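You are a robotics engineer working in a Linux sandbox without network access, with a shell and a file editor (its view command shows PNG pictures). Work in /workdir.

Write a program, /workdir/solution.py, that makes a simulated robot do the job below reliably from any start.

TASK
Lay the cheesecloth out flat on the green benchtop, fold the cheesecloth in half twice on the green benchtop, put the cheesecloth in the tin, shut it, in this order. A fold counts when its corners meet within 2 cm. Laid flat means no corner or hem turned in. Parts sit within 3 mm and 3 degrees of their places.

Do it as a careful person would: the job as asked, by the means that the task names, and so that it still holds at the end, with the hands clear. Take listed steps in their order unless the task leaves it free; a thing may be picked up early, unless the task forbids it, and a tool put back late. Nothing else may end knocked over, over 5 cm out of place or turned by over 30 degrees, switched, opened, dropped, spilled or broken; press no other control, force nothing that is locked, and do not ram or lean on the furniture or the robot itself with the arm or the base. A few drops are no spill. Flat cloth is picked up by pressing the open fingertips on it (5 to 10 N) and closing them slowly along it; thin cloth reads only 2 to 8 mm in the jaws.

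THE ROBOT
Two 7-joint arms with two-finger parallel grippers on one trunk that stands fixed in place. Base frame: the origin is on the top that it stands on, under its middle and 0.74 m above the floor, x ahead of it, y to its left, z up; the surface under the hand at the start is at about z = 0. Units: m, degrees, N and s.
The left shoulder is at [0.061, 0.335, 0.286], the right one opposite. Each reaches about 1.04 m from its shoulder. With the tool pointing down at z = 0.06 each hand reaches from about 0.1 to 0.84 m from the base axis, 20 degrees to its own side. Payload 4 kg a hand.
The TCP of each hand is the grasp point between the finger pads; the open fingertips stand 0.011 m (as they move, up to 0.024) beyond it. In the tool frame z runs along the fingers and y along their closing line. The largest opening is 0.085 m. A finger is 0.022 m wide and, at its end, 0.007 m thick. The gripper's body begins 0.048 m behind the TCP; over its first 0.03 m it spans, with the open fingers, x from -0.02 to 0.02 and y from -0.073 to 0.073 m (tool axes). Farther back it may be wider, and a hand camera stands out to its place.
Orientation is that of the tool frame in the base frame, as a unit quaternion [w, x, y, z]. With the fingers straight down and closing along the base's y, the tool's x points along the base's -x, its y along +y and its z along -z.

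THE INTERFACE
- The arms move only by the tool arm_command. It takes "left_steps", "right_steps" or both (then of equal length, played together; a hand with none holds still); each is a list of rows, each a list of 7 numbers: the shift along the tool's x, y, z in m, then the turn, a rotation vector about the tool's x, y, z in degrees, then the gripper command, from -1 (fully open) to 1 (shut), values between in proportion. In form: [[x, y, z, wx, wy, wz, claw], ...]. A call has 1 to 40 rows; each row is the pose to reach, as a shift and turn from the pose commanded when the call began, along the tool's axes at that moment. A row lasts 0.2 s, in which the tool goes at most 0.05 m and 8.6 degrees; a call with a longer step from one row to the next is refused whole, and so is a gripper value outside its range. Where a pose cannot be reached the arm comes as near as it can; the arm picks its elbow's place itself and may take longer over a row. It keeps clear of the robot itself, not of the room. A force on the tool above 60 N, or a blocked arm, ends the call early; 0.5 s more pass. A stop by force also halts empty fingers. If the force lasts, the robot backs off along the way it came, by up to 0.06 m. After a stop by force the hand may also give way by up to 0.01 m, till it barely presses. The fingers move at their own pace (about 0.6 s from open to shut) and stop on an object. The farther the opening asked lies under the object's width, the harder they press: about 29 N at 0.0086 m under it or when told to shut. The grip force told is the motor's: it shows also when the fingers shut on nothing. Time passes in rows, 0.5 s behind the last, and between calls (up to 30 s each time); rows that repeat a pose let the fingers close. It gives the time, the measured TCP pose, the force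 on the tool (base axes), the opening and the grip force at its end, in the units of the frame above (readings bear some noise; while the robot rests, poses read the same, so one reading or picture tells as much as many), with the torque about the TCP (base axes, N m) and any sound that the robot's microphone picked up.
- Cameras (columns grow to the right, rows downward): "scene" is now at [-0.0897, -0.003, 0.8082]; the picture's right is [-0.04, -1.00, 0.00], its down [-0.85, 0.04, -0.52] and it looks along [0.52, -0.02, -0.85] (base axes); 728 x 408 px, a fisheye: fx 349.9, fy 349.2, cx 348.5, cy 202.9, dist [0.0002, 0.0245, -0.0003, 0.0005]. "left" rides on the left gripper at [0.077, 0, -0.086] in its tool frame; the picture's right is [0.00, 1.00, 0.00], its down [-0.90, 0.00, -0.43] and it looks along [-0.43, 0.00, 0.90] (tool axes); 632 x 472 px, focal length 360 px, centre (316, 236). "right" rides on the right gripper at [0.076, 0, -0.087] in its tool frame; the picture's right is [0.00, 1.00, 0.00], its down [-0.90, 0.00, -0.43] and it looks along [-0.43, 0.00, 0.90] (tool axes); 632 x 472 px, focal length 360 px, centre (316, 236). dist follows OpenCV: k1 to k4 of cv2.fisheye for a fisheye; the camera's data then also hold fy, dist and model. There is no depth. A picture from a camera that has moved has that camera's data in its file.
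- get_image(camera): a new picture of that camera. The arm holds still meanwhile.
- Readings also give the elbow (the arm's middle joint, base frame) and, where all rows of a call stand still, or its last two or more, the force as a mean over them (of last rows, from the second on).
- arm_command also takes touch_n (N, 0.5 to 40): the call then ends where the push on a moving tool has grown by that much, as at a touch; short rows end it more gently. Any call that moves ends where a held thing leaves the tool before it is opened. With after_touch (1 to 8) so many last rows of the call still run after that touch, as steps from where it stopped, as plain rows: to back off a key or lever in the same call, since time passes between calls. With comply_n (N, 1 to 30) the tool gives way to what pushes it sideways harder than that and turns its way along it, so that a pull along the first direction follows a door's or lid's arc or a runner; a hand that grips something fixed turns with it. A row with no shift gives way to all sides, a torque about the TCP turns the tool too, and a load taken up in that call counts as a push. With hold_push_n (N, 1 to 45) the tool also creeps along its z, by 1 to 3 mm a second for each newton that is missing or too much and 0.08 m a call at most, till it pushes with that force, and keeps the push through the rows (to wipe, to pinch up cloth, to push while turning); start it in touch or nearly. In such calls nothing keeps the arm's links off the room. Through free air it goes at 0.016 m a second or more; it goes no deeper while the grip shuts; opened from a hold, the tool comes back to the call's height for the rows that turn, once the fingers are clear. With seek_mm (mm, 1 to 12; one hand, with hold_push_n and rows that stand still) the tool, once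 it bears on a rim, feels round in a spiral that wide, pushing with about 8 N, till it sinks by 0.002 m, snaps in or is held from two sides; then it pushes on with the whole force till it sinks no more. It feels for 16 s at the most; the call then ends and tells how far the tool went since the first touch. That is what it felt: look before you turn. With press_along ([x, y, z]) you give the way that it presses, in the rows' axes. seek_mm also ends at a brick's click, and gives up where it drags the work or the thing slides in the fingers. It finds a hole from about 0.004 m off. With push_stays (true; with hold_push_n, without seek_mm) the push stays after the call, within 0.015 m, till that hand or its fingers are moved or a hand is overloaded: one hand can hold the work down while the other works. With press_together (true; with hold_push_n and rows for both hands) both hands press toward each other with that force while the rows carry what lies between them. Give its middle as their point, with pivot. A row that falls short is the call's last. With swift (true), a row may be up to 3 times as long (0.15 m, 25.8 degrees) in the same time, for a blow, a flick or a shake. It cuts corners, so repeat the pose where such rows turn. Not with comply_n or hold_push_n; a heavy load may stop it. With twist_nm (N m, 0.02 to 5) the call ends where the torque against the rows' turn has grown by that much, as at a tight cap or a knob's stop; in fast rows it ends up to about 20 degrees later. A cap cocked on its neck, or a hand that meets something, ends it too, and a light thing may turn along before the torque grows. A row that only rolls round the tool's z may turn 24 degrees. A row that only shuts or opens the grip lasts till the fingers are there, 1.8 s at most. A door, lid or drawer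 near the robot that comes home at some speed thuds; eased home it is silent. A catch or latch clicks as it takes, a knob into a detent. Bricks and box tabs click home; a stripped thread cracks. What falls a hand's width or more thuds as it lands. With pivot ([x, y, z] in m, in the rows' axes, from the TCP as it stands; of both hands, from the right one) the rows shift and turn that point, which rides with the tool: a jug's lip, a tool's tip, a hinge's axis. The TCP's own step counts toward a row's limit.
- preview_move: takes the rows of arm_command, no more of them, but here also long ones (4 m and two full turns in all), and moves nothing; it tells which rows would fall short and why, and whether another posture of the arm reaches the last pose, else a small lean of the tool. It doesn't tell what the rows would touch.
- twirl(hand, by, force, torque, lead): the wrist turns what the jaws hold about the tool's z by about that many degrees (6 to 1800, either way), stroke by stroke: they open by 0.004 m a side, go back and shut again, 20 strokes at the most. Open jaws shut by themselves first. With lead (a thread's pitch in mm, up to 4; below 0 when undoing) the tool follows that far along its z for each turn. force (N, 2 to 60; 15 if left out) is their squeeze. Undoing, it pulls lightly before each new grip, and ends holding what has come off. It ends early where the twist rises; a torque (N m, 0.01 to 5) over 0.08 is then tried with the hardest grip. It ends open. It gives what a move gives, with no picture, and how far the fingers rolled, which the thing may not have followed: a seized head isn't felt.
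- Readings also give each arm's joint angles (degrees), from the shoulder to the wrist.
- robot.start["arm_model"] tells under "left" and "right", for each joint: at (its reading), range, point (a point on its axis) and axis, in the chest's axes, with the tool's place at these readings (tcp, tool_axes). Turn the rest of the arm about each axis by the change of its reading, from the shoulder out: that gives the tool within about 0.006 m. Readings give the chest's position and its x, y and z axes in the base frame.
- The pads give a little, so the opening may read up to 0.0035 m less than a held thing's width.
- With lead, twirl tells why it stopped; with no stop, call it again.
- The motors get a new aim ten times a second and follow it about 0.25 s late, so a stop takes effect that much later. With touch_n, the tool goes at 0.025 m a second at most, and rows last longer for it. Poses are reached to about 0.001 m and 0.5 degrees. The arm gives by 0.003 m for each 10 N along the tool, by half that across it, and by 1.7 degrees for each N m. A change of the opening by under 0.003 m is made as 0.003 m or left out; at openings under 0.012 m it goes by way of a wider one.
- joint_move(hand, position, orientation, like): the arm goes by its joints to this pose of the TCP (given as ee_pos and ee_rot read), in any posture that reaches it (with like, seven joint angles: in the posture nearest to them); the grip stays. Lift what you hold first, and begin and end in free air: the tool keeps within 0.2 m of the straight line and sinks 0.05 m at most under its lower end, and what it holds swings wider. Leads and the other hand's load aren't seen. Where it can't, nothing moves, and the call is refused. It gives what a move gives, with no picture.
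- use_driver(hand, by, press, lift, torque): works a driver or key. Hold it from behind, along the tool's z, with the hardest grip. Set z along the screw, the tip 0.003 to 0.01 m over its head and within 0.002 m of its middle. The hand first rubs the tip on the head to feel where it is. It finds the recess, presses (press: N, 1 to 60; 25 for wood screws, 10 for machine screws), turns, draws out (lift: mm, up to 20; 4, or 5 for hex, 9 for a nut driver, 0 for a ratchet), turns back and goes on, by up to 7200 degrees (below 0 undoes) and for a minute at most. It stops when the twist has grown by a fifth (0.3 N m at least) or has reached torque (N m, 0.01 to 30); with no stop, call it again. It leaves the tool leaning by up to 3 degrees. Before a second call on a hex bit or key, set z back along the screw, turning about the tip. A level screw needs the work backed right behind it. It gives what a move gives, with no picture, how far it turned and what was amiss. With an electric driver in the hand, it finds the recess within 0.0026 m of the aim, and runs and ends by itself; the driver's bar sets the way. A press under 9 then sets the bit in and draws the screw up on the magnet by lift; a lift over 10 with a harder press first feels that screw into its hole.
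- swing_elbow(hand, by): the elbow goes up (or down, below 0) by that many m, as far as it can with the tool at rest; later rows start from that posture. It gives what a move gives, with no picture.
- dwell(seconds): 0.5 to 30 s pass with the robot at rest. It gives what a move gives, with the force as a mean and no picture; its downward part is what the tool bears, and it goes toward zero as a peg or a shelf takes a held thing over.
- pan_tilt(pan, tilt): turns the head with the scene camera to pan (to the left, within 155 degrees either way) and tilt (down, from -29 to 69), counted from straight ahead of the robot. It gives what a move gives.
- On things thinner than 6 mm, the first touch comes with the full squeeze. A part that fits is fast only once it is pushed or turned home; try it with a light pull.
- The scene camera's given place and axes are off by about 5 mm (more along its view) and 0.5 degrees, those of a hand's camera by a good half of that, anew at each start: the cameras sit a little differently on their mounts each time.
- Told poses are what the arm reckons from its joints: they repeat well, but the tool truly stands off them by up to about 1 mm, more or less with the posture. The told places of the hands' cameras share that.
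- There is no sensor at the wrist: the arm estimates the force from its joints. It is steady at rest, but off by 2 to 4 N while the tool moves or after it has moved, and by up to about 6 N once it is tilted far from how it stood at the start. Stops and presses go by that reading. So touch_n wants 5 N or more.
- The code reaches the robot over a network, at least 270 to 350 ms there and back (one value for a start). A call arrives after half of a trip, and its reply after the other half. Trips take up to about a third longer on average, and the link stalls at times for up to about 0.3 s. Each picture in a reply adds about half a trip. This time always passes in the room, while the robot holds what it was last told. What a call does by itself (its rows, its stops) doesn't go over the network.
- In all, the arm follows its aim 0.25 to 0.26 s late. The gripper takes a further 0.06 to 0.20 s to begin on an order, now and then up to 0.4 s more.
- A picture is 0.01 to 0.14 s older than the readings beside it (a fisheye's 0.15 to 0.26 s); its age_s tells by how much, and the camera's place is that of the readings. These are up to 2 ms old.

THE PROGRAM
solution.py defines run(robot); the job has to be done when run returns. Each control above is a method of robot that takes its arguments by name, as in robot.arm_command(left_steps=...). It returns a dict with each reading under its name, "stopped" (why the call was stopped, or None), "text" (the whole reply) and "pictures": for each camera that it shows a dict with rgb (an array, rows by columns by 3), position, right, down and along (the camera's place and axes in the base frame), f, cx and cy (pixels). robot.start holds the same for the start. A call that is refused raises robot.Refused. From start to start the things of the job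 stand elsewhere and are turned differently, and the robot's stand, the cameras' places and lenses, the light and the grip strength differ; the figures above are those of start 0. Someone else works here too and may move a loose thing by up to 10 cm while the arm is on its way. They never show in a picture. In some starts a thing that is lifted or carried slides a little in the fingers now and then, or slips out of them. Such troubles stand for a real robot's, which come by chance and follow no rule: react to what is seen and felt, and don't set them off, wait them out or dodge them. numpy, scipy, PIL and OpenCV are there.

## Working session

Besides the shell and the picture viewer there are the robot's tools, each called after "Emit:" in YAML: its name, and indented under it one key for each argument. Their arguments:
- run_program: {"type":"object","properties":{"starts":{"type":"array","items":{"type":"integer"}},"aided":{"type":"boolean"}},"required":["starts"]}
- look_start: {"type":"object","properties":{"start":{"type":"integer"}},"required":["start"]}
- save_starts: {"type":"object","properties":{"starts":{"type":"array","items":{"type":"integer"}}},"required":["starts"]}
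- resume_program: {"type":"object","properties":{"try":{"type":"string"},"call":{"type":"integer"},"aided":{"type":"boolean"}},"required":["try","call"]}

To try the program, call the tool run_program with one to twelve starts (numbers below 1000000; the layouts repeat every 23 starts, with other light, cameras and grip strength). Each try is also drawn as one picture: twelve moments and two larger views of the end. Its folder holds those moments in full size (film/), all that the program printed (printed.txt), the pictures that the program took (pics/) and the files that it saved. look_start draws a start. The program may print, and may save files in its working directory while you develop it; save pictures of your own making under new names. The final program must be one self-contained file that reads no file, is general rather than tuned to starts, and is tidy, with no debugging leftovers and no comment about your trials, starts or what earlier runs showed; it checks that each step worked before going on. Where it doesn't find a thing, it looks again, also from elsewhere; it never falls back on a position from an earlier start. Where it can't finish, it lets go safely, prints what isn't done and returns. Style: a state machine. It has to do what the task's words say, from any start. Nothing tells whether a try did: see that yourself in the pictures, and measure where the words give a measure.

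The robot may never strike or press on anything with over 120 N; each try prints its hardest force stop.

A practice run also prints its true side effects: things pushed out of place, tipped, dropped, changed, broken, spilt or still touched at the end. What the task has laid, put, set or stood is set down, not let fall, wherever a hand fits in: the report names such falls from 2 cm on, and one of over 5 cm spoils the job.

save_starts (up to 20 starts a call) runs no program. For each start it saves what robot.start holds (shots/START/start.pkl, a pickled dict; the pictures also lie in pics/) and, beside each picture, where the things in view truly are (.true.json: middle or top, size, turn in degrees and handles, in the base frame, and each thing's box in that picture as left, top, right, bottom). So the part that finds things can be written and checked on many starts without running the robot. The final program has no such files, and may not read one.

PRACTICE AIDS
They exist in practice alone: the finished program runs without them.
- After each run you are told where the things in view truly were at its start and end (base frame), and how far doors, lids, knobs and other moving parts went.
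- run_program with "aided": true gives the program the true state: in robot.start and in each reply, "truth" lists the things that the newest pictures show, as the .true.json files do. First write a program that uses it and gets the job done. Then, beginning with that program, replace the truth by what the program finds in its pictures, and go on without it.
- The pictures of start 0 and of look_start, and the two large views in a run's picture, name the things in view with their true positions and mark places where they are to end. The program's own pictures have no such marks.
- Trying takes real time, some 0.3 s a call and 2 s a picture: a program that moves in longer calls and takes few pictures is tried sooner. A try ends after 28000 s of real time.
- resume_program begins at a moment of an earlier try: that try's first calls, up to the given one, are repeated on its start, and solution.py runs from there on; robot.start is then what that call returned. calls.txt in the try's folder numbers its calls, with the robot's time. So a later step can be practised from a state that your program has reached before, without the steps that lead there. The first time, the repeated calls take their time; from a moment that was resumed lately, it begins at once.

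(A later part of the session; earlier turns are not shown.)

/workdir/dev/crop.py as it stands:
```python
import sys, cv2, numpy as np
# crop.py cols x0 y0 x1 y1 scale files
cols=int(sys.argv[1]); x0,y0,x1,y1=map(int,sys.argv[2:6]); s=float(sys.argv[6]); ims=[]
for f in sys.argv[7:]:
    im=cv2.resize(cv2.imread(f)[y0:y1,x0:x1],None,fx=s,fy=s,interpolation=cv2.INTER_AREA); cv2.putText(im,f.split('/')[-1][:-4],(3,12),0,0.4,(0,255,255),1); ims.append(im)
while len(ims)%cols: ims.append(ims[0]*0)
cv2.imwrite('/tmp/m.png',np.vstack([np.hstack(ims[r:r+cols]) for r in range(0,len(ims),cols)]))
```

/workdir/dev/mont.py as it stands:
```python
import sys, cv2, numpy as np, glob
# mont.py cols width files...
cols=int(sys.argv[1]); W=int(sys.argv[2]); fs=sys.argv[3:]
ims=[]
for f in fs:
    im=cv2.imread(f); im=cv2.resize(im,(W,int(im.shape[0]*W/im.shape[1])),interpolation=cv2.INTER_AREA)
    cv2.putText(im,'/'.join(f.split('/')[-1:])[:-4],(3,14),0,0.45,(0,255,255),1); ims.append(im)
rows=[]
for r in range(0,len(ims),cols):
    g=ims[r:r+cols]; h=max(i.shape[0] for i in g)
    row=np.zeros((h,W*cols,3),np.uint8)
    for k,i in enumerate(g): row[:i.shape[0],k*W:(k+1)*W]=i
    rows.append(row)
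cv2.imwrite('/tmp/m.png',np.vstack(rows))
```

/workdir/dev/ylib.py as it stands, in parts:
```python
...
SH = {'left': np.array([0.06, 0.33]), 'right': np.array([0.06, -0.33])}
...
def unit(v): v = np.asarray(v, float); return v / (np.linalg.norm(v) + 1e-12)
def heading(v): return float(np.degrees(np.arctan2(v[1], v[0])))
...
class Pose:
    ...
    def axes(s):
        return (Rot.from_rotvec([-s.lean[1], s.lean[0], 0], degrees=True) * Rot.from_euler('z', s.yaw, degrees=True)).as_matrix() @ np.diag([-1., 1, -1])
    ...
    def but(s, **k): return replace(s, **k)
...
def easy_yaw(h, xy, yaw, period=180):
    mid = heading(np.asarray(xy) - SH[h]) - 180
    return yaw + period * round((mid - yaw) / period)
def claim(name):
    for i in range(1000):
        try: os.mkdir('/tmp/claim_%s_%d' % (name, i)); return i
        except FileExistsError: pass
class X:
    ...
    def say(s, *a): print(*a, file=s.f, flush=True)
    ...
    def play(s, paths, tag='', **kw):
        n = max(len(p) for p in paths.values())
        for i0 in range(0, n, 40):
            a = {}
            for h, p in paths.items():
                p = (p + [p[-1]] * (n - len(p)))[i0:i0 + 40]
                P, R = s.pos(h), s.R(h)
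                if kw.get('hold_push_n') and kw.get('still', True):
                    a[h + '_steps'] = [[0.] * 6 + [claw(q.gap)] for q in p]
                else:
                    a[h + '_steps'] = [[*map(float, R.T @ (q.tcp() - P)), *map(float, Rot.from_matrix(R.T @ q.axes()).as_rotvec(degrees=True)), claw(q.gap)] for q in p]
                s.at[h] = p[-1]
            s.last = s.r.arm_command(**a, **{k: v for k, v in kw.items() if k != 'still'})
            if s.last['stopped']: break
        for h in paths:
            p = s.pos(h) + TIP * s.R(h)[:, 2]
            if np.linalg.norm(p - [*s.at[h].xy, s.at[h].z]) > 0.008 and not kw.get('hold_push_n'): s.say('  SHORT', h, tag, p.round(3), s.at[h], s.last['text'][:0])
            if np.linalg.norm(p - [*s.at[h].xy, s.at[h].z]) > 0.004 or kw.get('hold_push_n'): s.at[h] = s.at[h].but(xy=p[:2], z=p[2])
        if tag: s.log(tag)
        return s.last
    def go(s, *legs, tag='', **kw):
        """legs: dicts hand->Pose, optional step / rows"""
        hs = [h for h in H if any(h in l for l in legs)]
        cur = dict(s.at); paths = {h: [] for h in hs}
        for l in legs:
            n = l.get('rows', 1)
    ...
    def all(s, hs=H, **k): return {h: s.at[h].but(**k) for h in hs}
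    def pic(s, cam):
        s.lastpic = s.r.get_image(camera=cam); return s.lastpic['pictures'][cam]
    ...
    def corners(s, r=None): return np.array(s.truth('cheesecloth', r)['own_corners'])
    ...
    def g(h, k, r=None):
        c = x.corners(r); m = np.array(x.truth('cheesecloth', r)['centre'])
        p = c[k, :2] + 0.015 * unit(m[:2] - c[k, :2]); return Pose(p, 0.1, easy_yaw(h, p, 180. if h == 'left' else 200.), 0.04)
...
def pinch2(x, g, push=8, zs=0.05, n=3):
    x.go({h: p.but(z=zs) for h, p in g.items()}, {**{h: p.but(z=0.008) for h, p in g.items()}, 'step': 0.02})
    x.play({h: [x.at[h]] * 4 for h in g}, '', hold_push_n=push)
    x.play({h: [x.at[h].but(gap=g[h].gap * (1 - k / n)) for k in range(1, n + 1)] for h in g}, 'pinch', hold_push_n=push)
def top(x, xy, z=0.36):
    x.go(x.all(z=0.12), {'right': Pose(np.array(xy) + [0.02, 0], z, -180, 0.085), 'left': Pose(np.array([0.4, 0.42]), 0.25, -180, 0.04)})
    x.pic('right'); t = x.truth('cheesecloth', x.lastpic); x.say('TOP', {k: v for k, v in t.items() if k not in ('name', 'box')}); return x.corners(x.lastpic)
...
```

View /tmp/m.png

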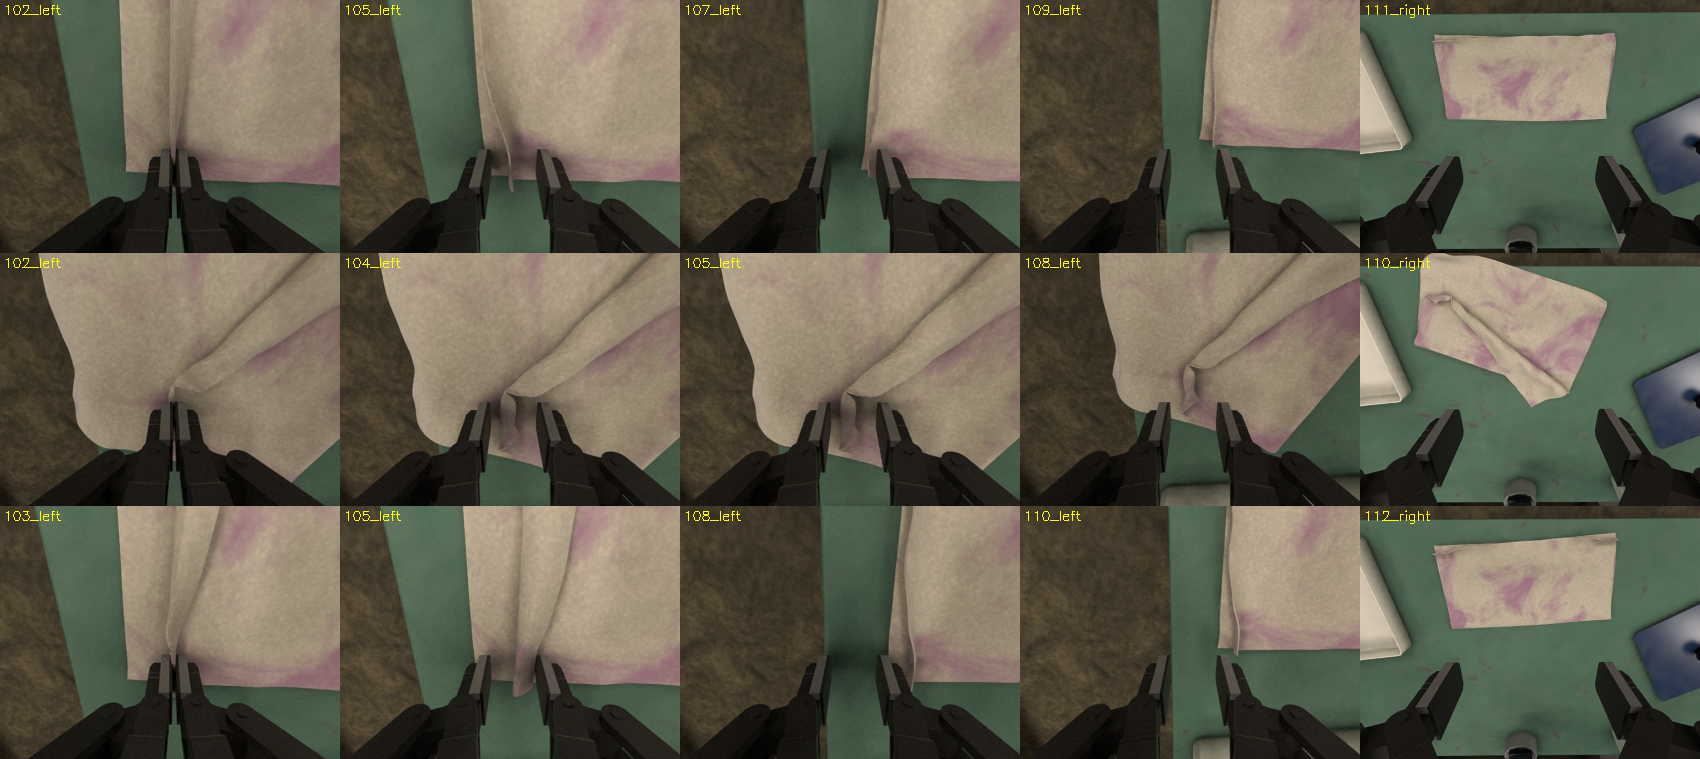

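```bash
cd /workdir/dev && cat >> ylib.py <<'EOF'
def spread(c): return round(max(np.linalg.norm(a - b) for a in c for b in c), 4)
def fold2(x, K0, F0, K1, F1, two, B=0.032, m=0.005, hgt=0.10, back=0.0, frac=0.5, pics=False, iron=True):
    w0 = B + m; u = unit((K1 + F1 - K0 - F0)); e = unit(F0 - K0); n = np.array([-e[1], e[0]]); n *= np.sign(n @ u); g = {}; T = {}
    W = np.linalg.norm(F0 - K0)
    hs = [('right', 0.013), ('left', W - 0.016)] if two else [('right', W * frac)]
    for h, a in hs:
        p = K0 + a * e + (w0 / 2 - m) * n; T[h] = K1 + a * unit(F1 - K1) - (B + back) * u
        g[h] = Pose(p, 0.1, easy_yaw(h, (p + T[h]) / 2, heading(e if h == 'right' else -e), 360 if two else 180), w0, (-e if h == 'right' else e) * (10 if two else 0))
    x.go(x.all(z=0.2), {h: g[h].but(z=0.12) for h in g})
    pinch2(x, g)
    x.go({**{h: x.at[h].but(z=0.015, xy=x.at[h].xy + 0.005 * u) for h in g}, 'step': 0.008})
    S = dict(x.at)
    def at(s, z, **k): return {**{h: S[h].but(xy=S[h].xy + s * (T[h] - S[h].xy), z=z) for h in g}, **k}
    x.go(at(0.2, hgt * 0.7, step=0.02), at(0.5, hgt, step=0.02), at(0.8, hgt * 0.6, step=0.02), at(0.97, 0.025, step=0.02), at(1, 0.010, step=0.007), tag='fold')
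    x.say('   c', x.corners().tolist())
    if pics: x.pic('right')
    x.go({**x.all(g, gap=0.03), 'rows': 2}); x.say('   c', x.corners().tolist())
    if pics: x.pic('right')
    x.go({**{h: x.at[h].but(xy=T[h] + u * (B + 0.012), z=0.011) for h in g}, 'step': 0.008}); x.say('   c', x.corners().tolist())
    if iron: x.go({**x.all(g, z=0.002), 'step': 0.004}, {**x.all(g, z=0.002), 'rows': 2}, tag='iron')
    if pics: x.pic('right')
    x.go(x.all(g, z=0.05))
    if pics: x.pic('right')
    c = x.corners(); x.say('FOLD2', spread(c), c.tolist())
EOF
cat > e8.py <<'EOF'
def main(x):
    k = claim('e8'); var = [dict(two=False), dict(two=True)][k % 2]; x.say('VAR', var)
    A = np.array
    fold2(x, A([0.592, -0.194]), A([0.421, -0.201]), A([0.594, 0.151]), A([0.419, 0.158]), pics=True, **var)
    top(x, (0.5, 0.07), 0.25)
EOF
cat ylib.py e8.py > ../solution.py; tail -2 ../runs/009_start157/calls.txt
```

```text
86 199.1 s arm_command
87 199.5 s get_image
```

Emit:
resume_program:
  try: "009_start157"
  call: 87
  aided: true

```text
start 157: the program ran to its end; ended at 232 s after 16 calls; force stops 0; side effects: none; picture: runs/012_start157/film.png
truly, at the start (base frame, m): cheesecloth middle [0.406, -0.018, 0.02], its own corners [[0.323, -0.079, 0.001], [0.369, 0.035, 0.001], [0.383, 0.098, 0.041], [0.464, -0.122, 0.002]], 27% lying open; green benchtop top [0.28, -0.05, 0.0], turned -90.0 degrees; cloth tin top [0.471, 0.386, 0.004], turned -83.0 degrees; tin middle [0.471, 0.386, 0.023], turned -83.0 degrees; blue tin lid middle [0.35, -0.439, 0.022], turned -59.0 degrees
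truly, at the end (base frame, m): cheesecloth middle [0.514, 0.038, 0.006], its own corners [[0.579, 0.15, 0.005], [0.586, 0.147, 0.009], [0.592, 0.147, 0.001], [0.617, -0.061, 0.001]], 32% lying open; green benchtop top [0.28, -0.05, 0.0], turned -90.0 degrees; cloth tin top [0.471, 0.386, 0.004], turned -83.0 degrees; tin middle [0.471, 0.386, 0.023], turned -83.0 degrees; blue tin lid middle [0.35, -0.439, 0.022], turned -59.0 degrees
```

Emit:
resume_program:
  try: "009_start157"
  call: 87
  aided: true

```text
start 157: the program ran to its end; ended at 208 s after 2 calls; force stops 0; side effects: none; picture: runs/013_start157/film.png
truly, at the start (base frame, m): cheesecloth middle [0.406, -0.018, 0.02], its own corners [[0.323, -0.079, 0.001], [0.369, 0.035, 0.001], [0.383, 0.098, 0.041], [0.464, -0.122, 0.002]], 27% lying open; green benchtop top [0.28, -0.05, 0.0], turned -90.0 degrees; cloth tin top [0.471, 0.386, 0.004], turned -83.0 degrees; tin middle [0.471, 0.386, 0.023], turned -83.0 degrees; blue tin lid middle [0.35, -0.439, 0.022], turned -59.0 degrees
truly, at the end (base frame, m): cheesecloth middle [0.507, -0.022, 0.002], its own corners [[0.595, -0.192, 0.006], [0.584, 0.152, 0.015], [0.596, 0.151, 0.001], [0.589, -0.196, 0.001]], 51% lying open; green benchtop top [0.28, -0.05, 0.0], turned -90.0 degrees; cloth tin top [0.471, 0.386, 0.004], turned -83.0 degrees; tin middle [0.471, 0.386, 0.023], turned -83.0 degrees; blue tin lid middle [0.35, -0.439, 0.022], turned -59.0 degrees
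```

```bash
cd /workdir; for d in $(ls -d runs/*/ | tail -2); do echo $d; cut -c1-330 $d/log.txt; done; python3 dev/mont.py 5 340 $(for d in $(ls -d runs/*/ | tail -2); do ls $d/pics/*.png | grep -v scene | tail -5; done)
```

```text
runs/012_start157/
VAR {'two': False}
pinch    t=212.9  ('l', [0.398, 0.419, 0.2], [1.7, 0.2, 1.8], 0.0393, 19) ('r', [0.507, -0.183, 0.002], [-1.2, 0.5, 7.0], 0.002, 24)
fold     t=219.5  ('l', [0.398, 0.419, 0.2], [1.8, 0.8, 2.0], 0.0393, 19) ('r', [0.51, 0.123, 0.013], [0.5, -1.6, 4.3], 0.002, -19)
   c [[0.578, 0.149, 0.017], [0.586, 0.146, 0.013], [0.594, 0.146, 0.001], [0.617, -0.06, 0.001]]
   c [[0.578, 0.15, 0.005], [0.585, 0.147, 0.01], [0.592, 0.147, 0.001], [0.617, -0.061, 0.001]]
   c [[0.579, 0.15, 0.005], [0.586, 0.147, 0.009], [0.592, 0.147, 0.001], [0.617, -0.061, 0.001]]
iron     t=226.2  ('l', [0.398, 0.419, 0.2], [1.7, 0.4, 1.8], 0.0393, 19) ('r', [0.508, 0.167, 0.003], [-1.8, -1.0, 2.8], 0.03, -27)
FOLD2 0.2144 [[0.579, 0.15, 0.005], [0.586, 0.147, 0.009], [0.592, 0.147, 0.001], [0.617, -0.061, 0.001]]
TOP {'centre': [0.514, 0.038, 0.006], 'corners': [[0.62, -0.07, 0.028], [0.592, 0.147, 0.001], [0.416, 0.149, 0.001], [0.416, -0.029, 0.008]], 'top_z': 0.038, 'own_corners': [[0.579, 0.15, 0.005], [0.586, 0.147, 0.009], [0.592, 0.147, 0.001], [0.617, -0.061, 0.001]], 'lies_open': 0.32}
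runs/013_start157/
VAR {'two': True}
  SHORT left  [ 0.424 -0.025  0.142] Pose(xy=array([ 0.43643444, -0.18685687]), z=0.12, yaw=-357.65586752593015, gap=0.037, lean=array([-9.99163187, -0.40901417])) 
  SHORT right  [ 0.566 -0.145  0.138] Pose(xy=array([ 0.57845871, -0.18104302]), z=0.12, yaw=-177.65586752593018, gap=0.037, lean=array([9.99163187, 0.40901417])) 
CRASH Traceback (most recent call last):
  File "solution.py", line 126, in run
    try: main(x)
         ~~~~^^^
  File "solution.py", line 195, in main
    fold2(x, A([0.592, -0.194]), A([0.421, -0.201]), A([0.594, 0.151]), A([0.419, 0.158]), pics=True, **var)
    ~~~~~^^^^^^^^^^^^^^^^^^^^^^^^^^^^^^^^^^^^^^^^^^^^^^^^^^^^^^^^^^^^^^^^^^^^^^^^^^^^^^^^^^^^^^^^^^^^^^^^^^^
  File "solution.py", line 177, in fold2
    pinch2(x, g)
    ~~~~~~^^^^^^
  File "solution.py", line 140, in pinch2
    x.go({h: p.but(z=zs) for h, p in g.items()}, {**{h: p.but(z=0.008) for h, p in g.items()}, 'step': 0.02})
    ~~~~^^^^^^^^^^^^^^^^^^^^^^^^^^^^^^^^^^^^^^^^^^^^^^^^^^^^^^^^^^^^^^^^^^^^^^^^^^^^^^^^^^^^^^^^^^^^^^^^^^^^^
  File "solution.py", line 83, in go
    return s.play(paths, tag, **kw)
           ~~~~~~^^^^^^^^^^^^^^^^^^
  File "solution.py", line 62, in play
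    s.last = s.r.arm_command(**a, **{k: v for k, v in kw.items() if k != 'still'})
             ~~~~~~~~~~~~~~~^^^^^^^^^^^^^^^^^^^^^^^^^^^^^^^^^^^^^^^^^^^^^^^^^^^^^^
           ~~~~~~~~~~~~^^
Refused: row 1 steps farther than a row can; nothing moved
```

View /tmp/m.png

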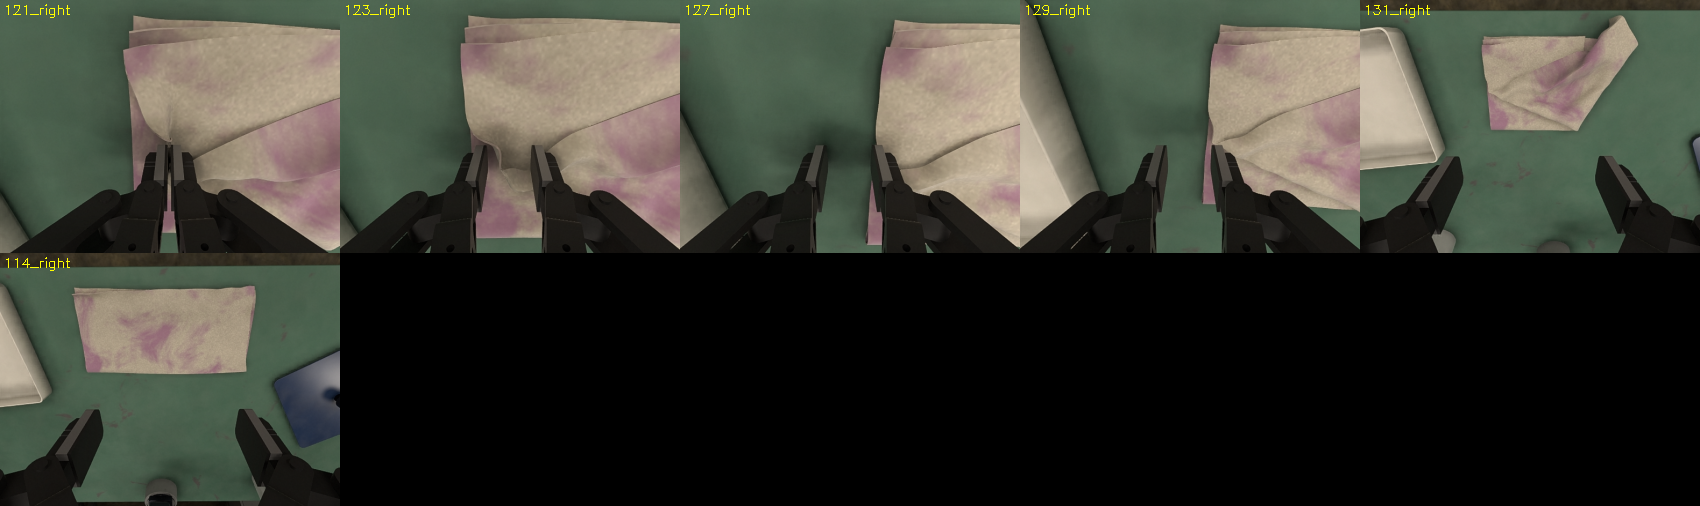

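```bash
cd /workdir/dev && python3 - <<'EOF'
s=open('ylib.py').read()
s=s.replace("""            if np.linalg.norm(p - [*s.at[h].xy, s.at[h].z]) > 0.004 or kw.get('hold_push_n'): s.at[h] = s.at[h].but(xy=p[:2], z=p[2])
""","""            if np.linalg.norm(p - [*s.at[h].xy, s.at[h].z]) > 0.004 or kw.get('hold_push_n'): s.at[h] = s.at[h].but(xy=p[:2], z=p[2])
            if Rot.from_matrix(s.R(h).T @ s.at[h].axes()).magnitude() > 0.025:
                R = s.R(h); up = -R[:, 2]; lean = unit(up[:2]) * np.degrees(np.arccos(min(1, up[2])))
                R0 = Rot.from_rotvec([lean[1], -lean[0], 0], degrees=True).as_matrix() @ R
                yaw = heading([R0[1, 1], -R0[0, 1]]); q7 = s.last[h + '_joint angles'][6] * (1 if h == 'right' else -1)
                yaw += 360 * round((q7 + heading(p[:2] - SH[h]) - 180 - yaw) / 360)
                s.at[h] = s.at[h].but(yaw=yaw, lean=lean)
""")
open('ylib.py','w').write(s)
EOF
cat > e9.py <<'EOF'
def main(x):
    VAR = [(-0.010, 0.03, 0), (0.006, 0.04, 4), (-0.010, 0.04, 0), (0.006, 0.04, 7), (0.006, 0.05, 0), (-0.005, 0.03, 0), (0.008, 0.04, 4), (-0.015, 0.04, 0)]
    x.go({'left': Pose(np.array([0.55, 0.15]), 0.1, -180, 0.04), 'right': Pose(np.array([0.55, -0.19]), 0.1, -180, 0.04)})
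    for m, w0, tilt in VAR:
        x.pic('scene'); c = x.corners(x.lastpic); g = {}; E = {}
        for h, (top_, bot), s in (('left', (1, 2), 1), ('right', (0, 3), -1)):
            out = np.array([0, s * 1.]); K = (c[top_, :2] + c[bot, :2]) / 2; E[h] = out
            p = K + [-0.03, 0] - out * (w0 / 2 - m)
            g[h] = Pose(p, 0.1, -180, w0, out * tilt)
        pinch2(x, g, zs=0.04)
        op = [x.last[h + '_opening'] for h in H]
        for _ in range(2):
            x.go({**{h: x.at[h].but(z=0.04, xy=g[h].xy - 0.01 * E[h]) for h in H}, 'step': 0.012})
            if not x.last['stopped']: break
        d = x.corners()
        x.say('T', m, w0, tilt, 'op', op, [x.last[h + '_opening'] for h in H], 'L', d[[1, 2], 2], 'R', d[[0, 3], 2], 'off', (c[1] - c[2]).round(3), (c[0] - c[3]).round(3))
        x.pic('left')
        x.go({**{h: g[h].but(z=0.006, gap=0.) for h in H}, 'step': 0.012}, {**{h: g[h].but(z=0.006) for h in H}, 'rows': 2}, {h: g[h].but(z=0.04) for h in H})
EOF
cat ylib.py e9.py > ../solution.py
```

```text
(no output)
```

Emit:
resume_program:
  try: "009_start157"
  call: 87
  aided: true

```text
start 157: the program ran to its end; ended at 338 s after 57 calls; force stops 0; side effects: none; picture: runs/014_start157/film.png
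truly, at the start (base frame, m): cheesecloth middle [0.406, -0.018, 0.02], its own corners [[0.323, -0.079, 0.001], [0.369, 0.035, 0.001], [0.383, 0.098, 0.041], [0.464, -0.122, 0.002]], 27% lying open; green benchtop top [0.28, -0.05, 0.0], turned -90.0 degrees; cloth tin top [0.471, 0.386, 0.004], turned -83.0 degrees; tin middle [0.471, 0.386, 0.023], turned -83.0 degrees; blue tin lid middle [0.35, -0.439, 0.022], turned -59.0 degrees
truly, at the end (base frame, m): cheesecloth middle [0.531, -0.046, 0.003], its own corners [[0.616, -0.207, 0.007], [0.594, 0.098, 0.002], [0.628, 0.119, 0.003], [0.59, -0.225, 0.001]], 49% lying open; green benchtop top [0.28, -0.05, 0.0], turned -90.0 degrees; cloth tin top [0.471, 0.386, 0.004], turned -83.0 degrees; tin middle [0.471, 0.386, 0.023], turned -83.0 degrees; blue tin lid middle [0.35, -0.439, 0.022], turned -59.0 degrees
```

```bash
cd /workdir; for d in $(ls -d runs/*/ | tail -1); do echo $d; grep -v ^pinch $d/log.txt | cut -c1-330; done; python3 dev/crop.py 4 116 100 516 400 0.9 $(for d in $(ls -d runs/*/ | tail -1); do ls $d/pics/*.png | grep -v scene | tail -8; done)
```

```text
runs/014_start157/
T -0.01 0.03 0 op [0.0023, 0.0013] [0.0023, 0.0] L [0.035 0.001] R [0.011 0.001] off [-0.012  0.001  0.014] [0.006 0.004 0.005]
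T 0.006 0.04 4 op [0.0069, 0.0053] [0.0033, 0.005] L [0.041 0.001] R [0.057 0.034] off [-0.019  0.003  0.015] [0.011 0.009 0.01 ]
T -0.01 0.04 0 op [0.0056, 0.0033] [0.0023, 0.002] L [0.023 0.001] R [0.033 0.001] off [-0.02  -0.007  0.01 ] [0.011 0.008 0.018]
T 0.006 0.04 7 op [0.0026, 0.005] [0.0026, 0.004] L [0.04  0.001] R [0.054 0.034] off [-0.024 -0.013  0.002] [0.003 0.012 0.018]
T 0.006 0.05 0 op [0.0033, 0.0033] [0.0033, 0.0026] L [0.035 0.001] R [0.065 0.035] off [-0.024 -0.01   0.002] [0.01  0.012 0.018]
T -0.005 0.03 0 op [0.0023, 0.0017] [0.0023, 0.0017] L [0.015 0.004] R [0.046 0.001] off [-0.031 -0.013  0.001] [0.01  0.002 0.023]
T 0.008 0.04 4 op [0.0063, 0.0056] [0.0036, 0.0033] L [0.026 0.002] R [0.05  0.035] off [-0.034 -0.028 -0.002] [0.017 0.018 0.006]
T -0.015 0.04 0 op [0.0, 0.0079] [0.0, 0.005] L [0.002 0.004] R [0.02  0.005] off [-0.034 -0.02  -0.001] [0.019 0.007 0.016]
```

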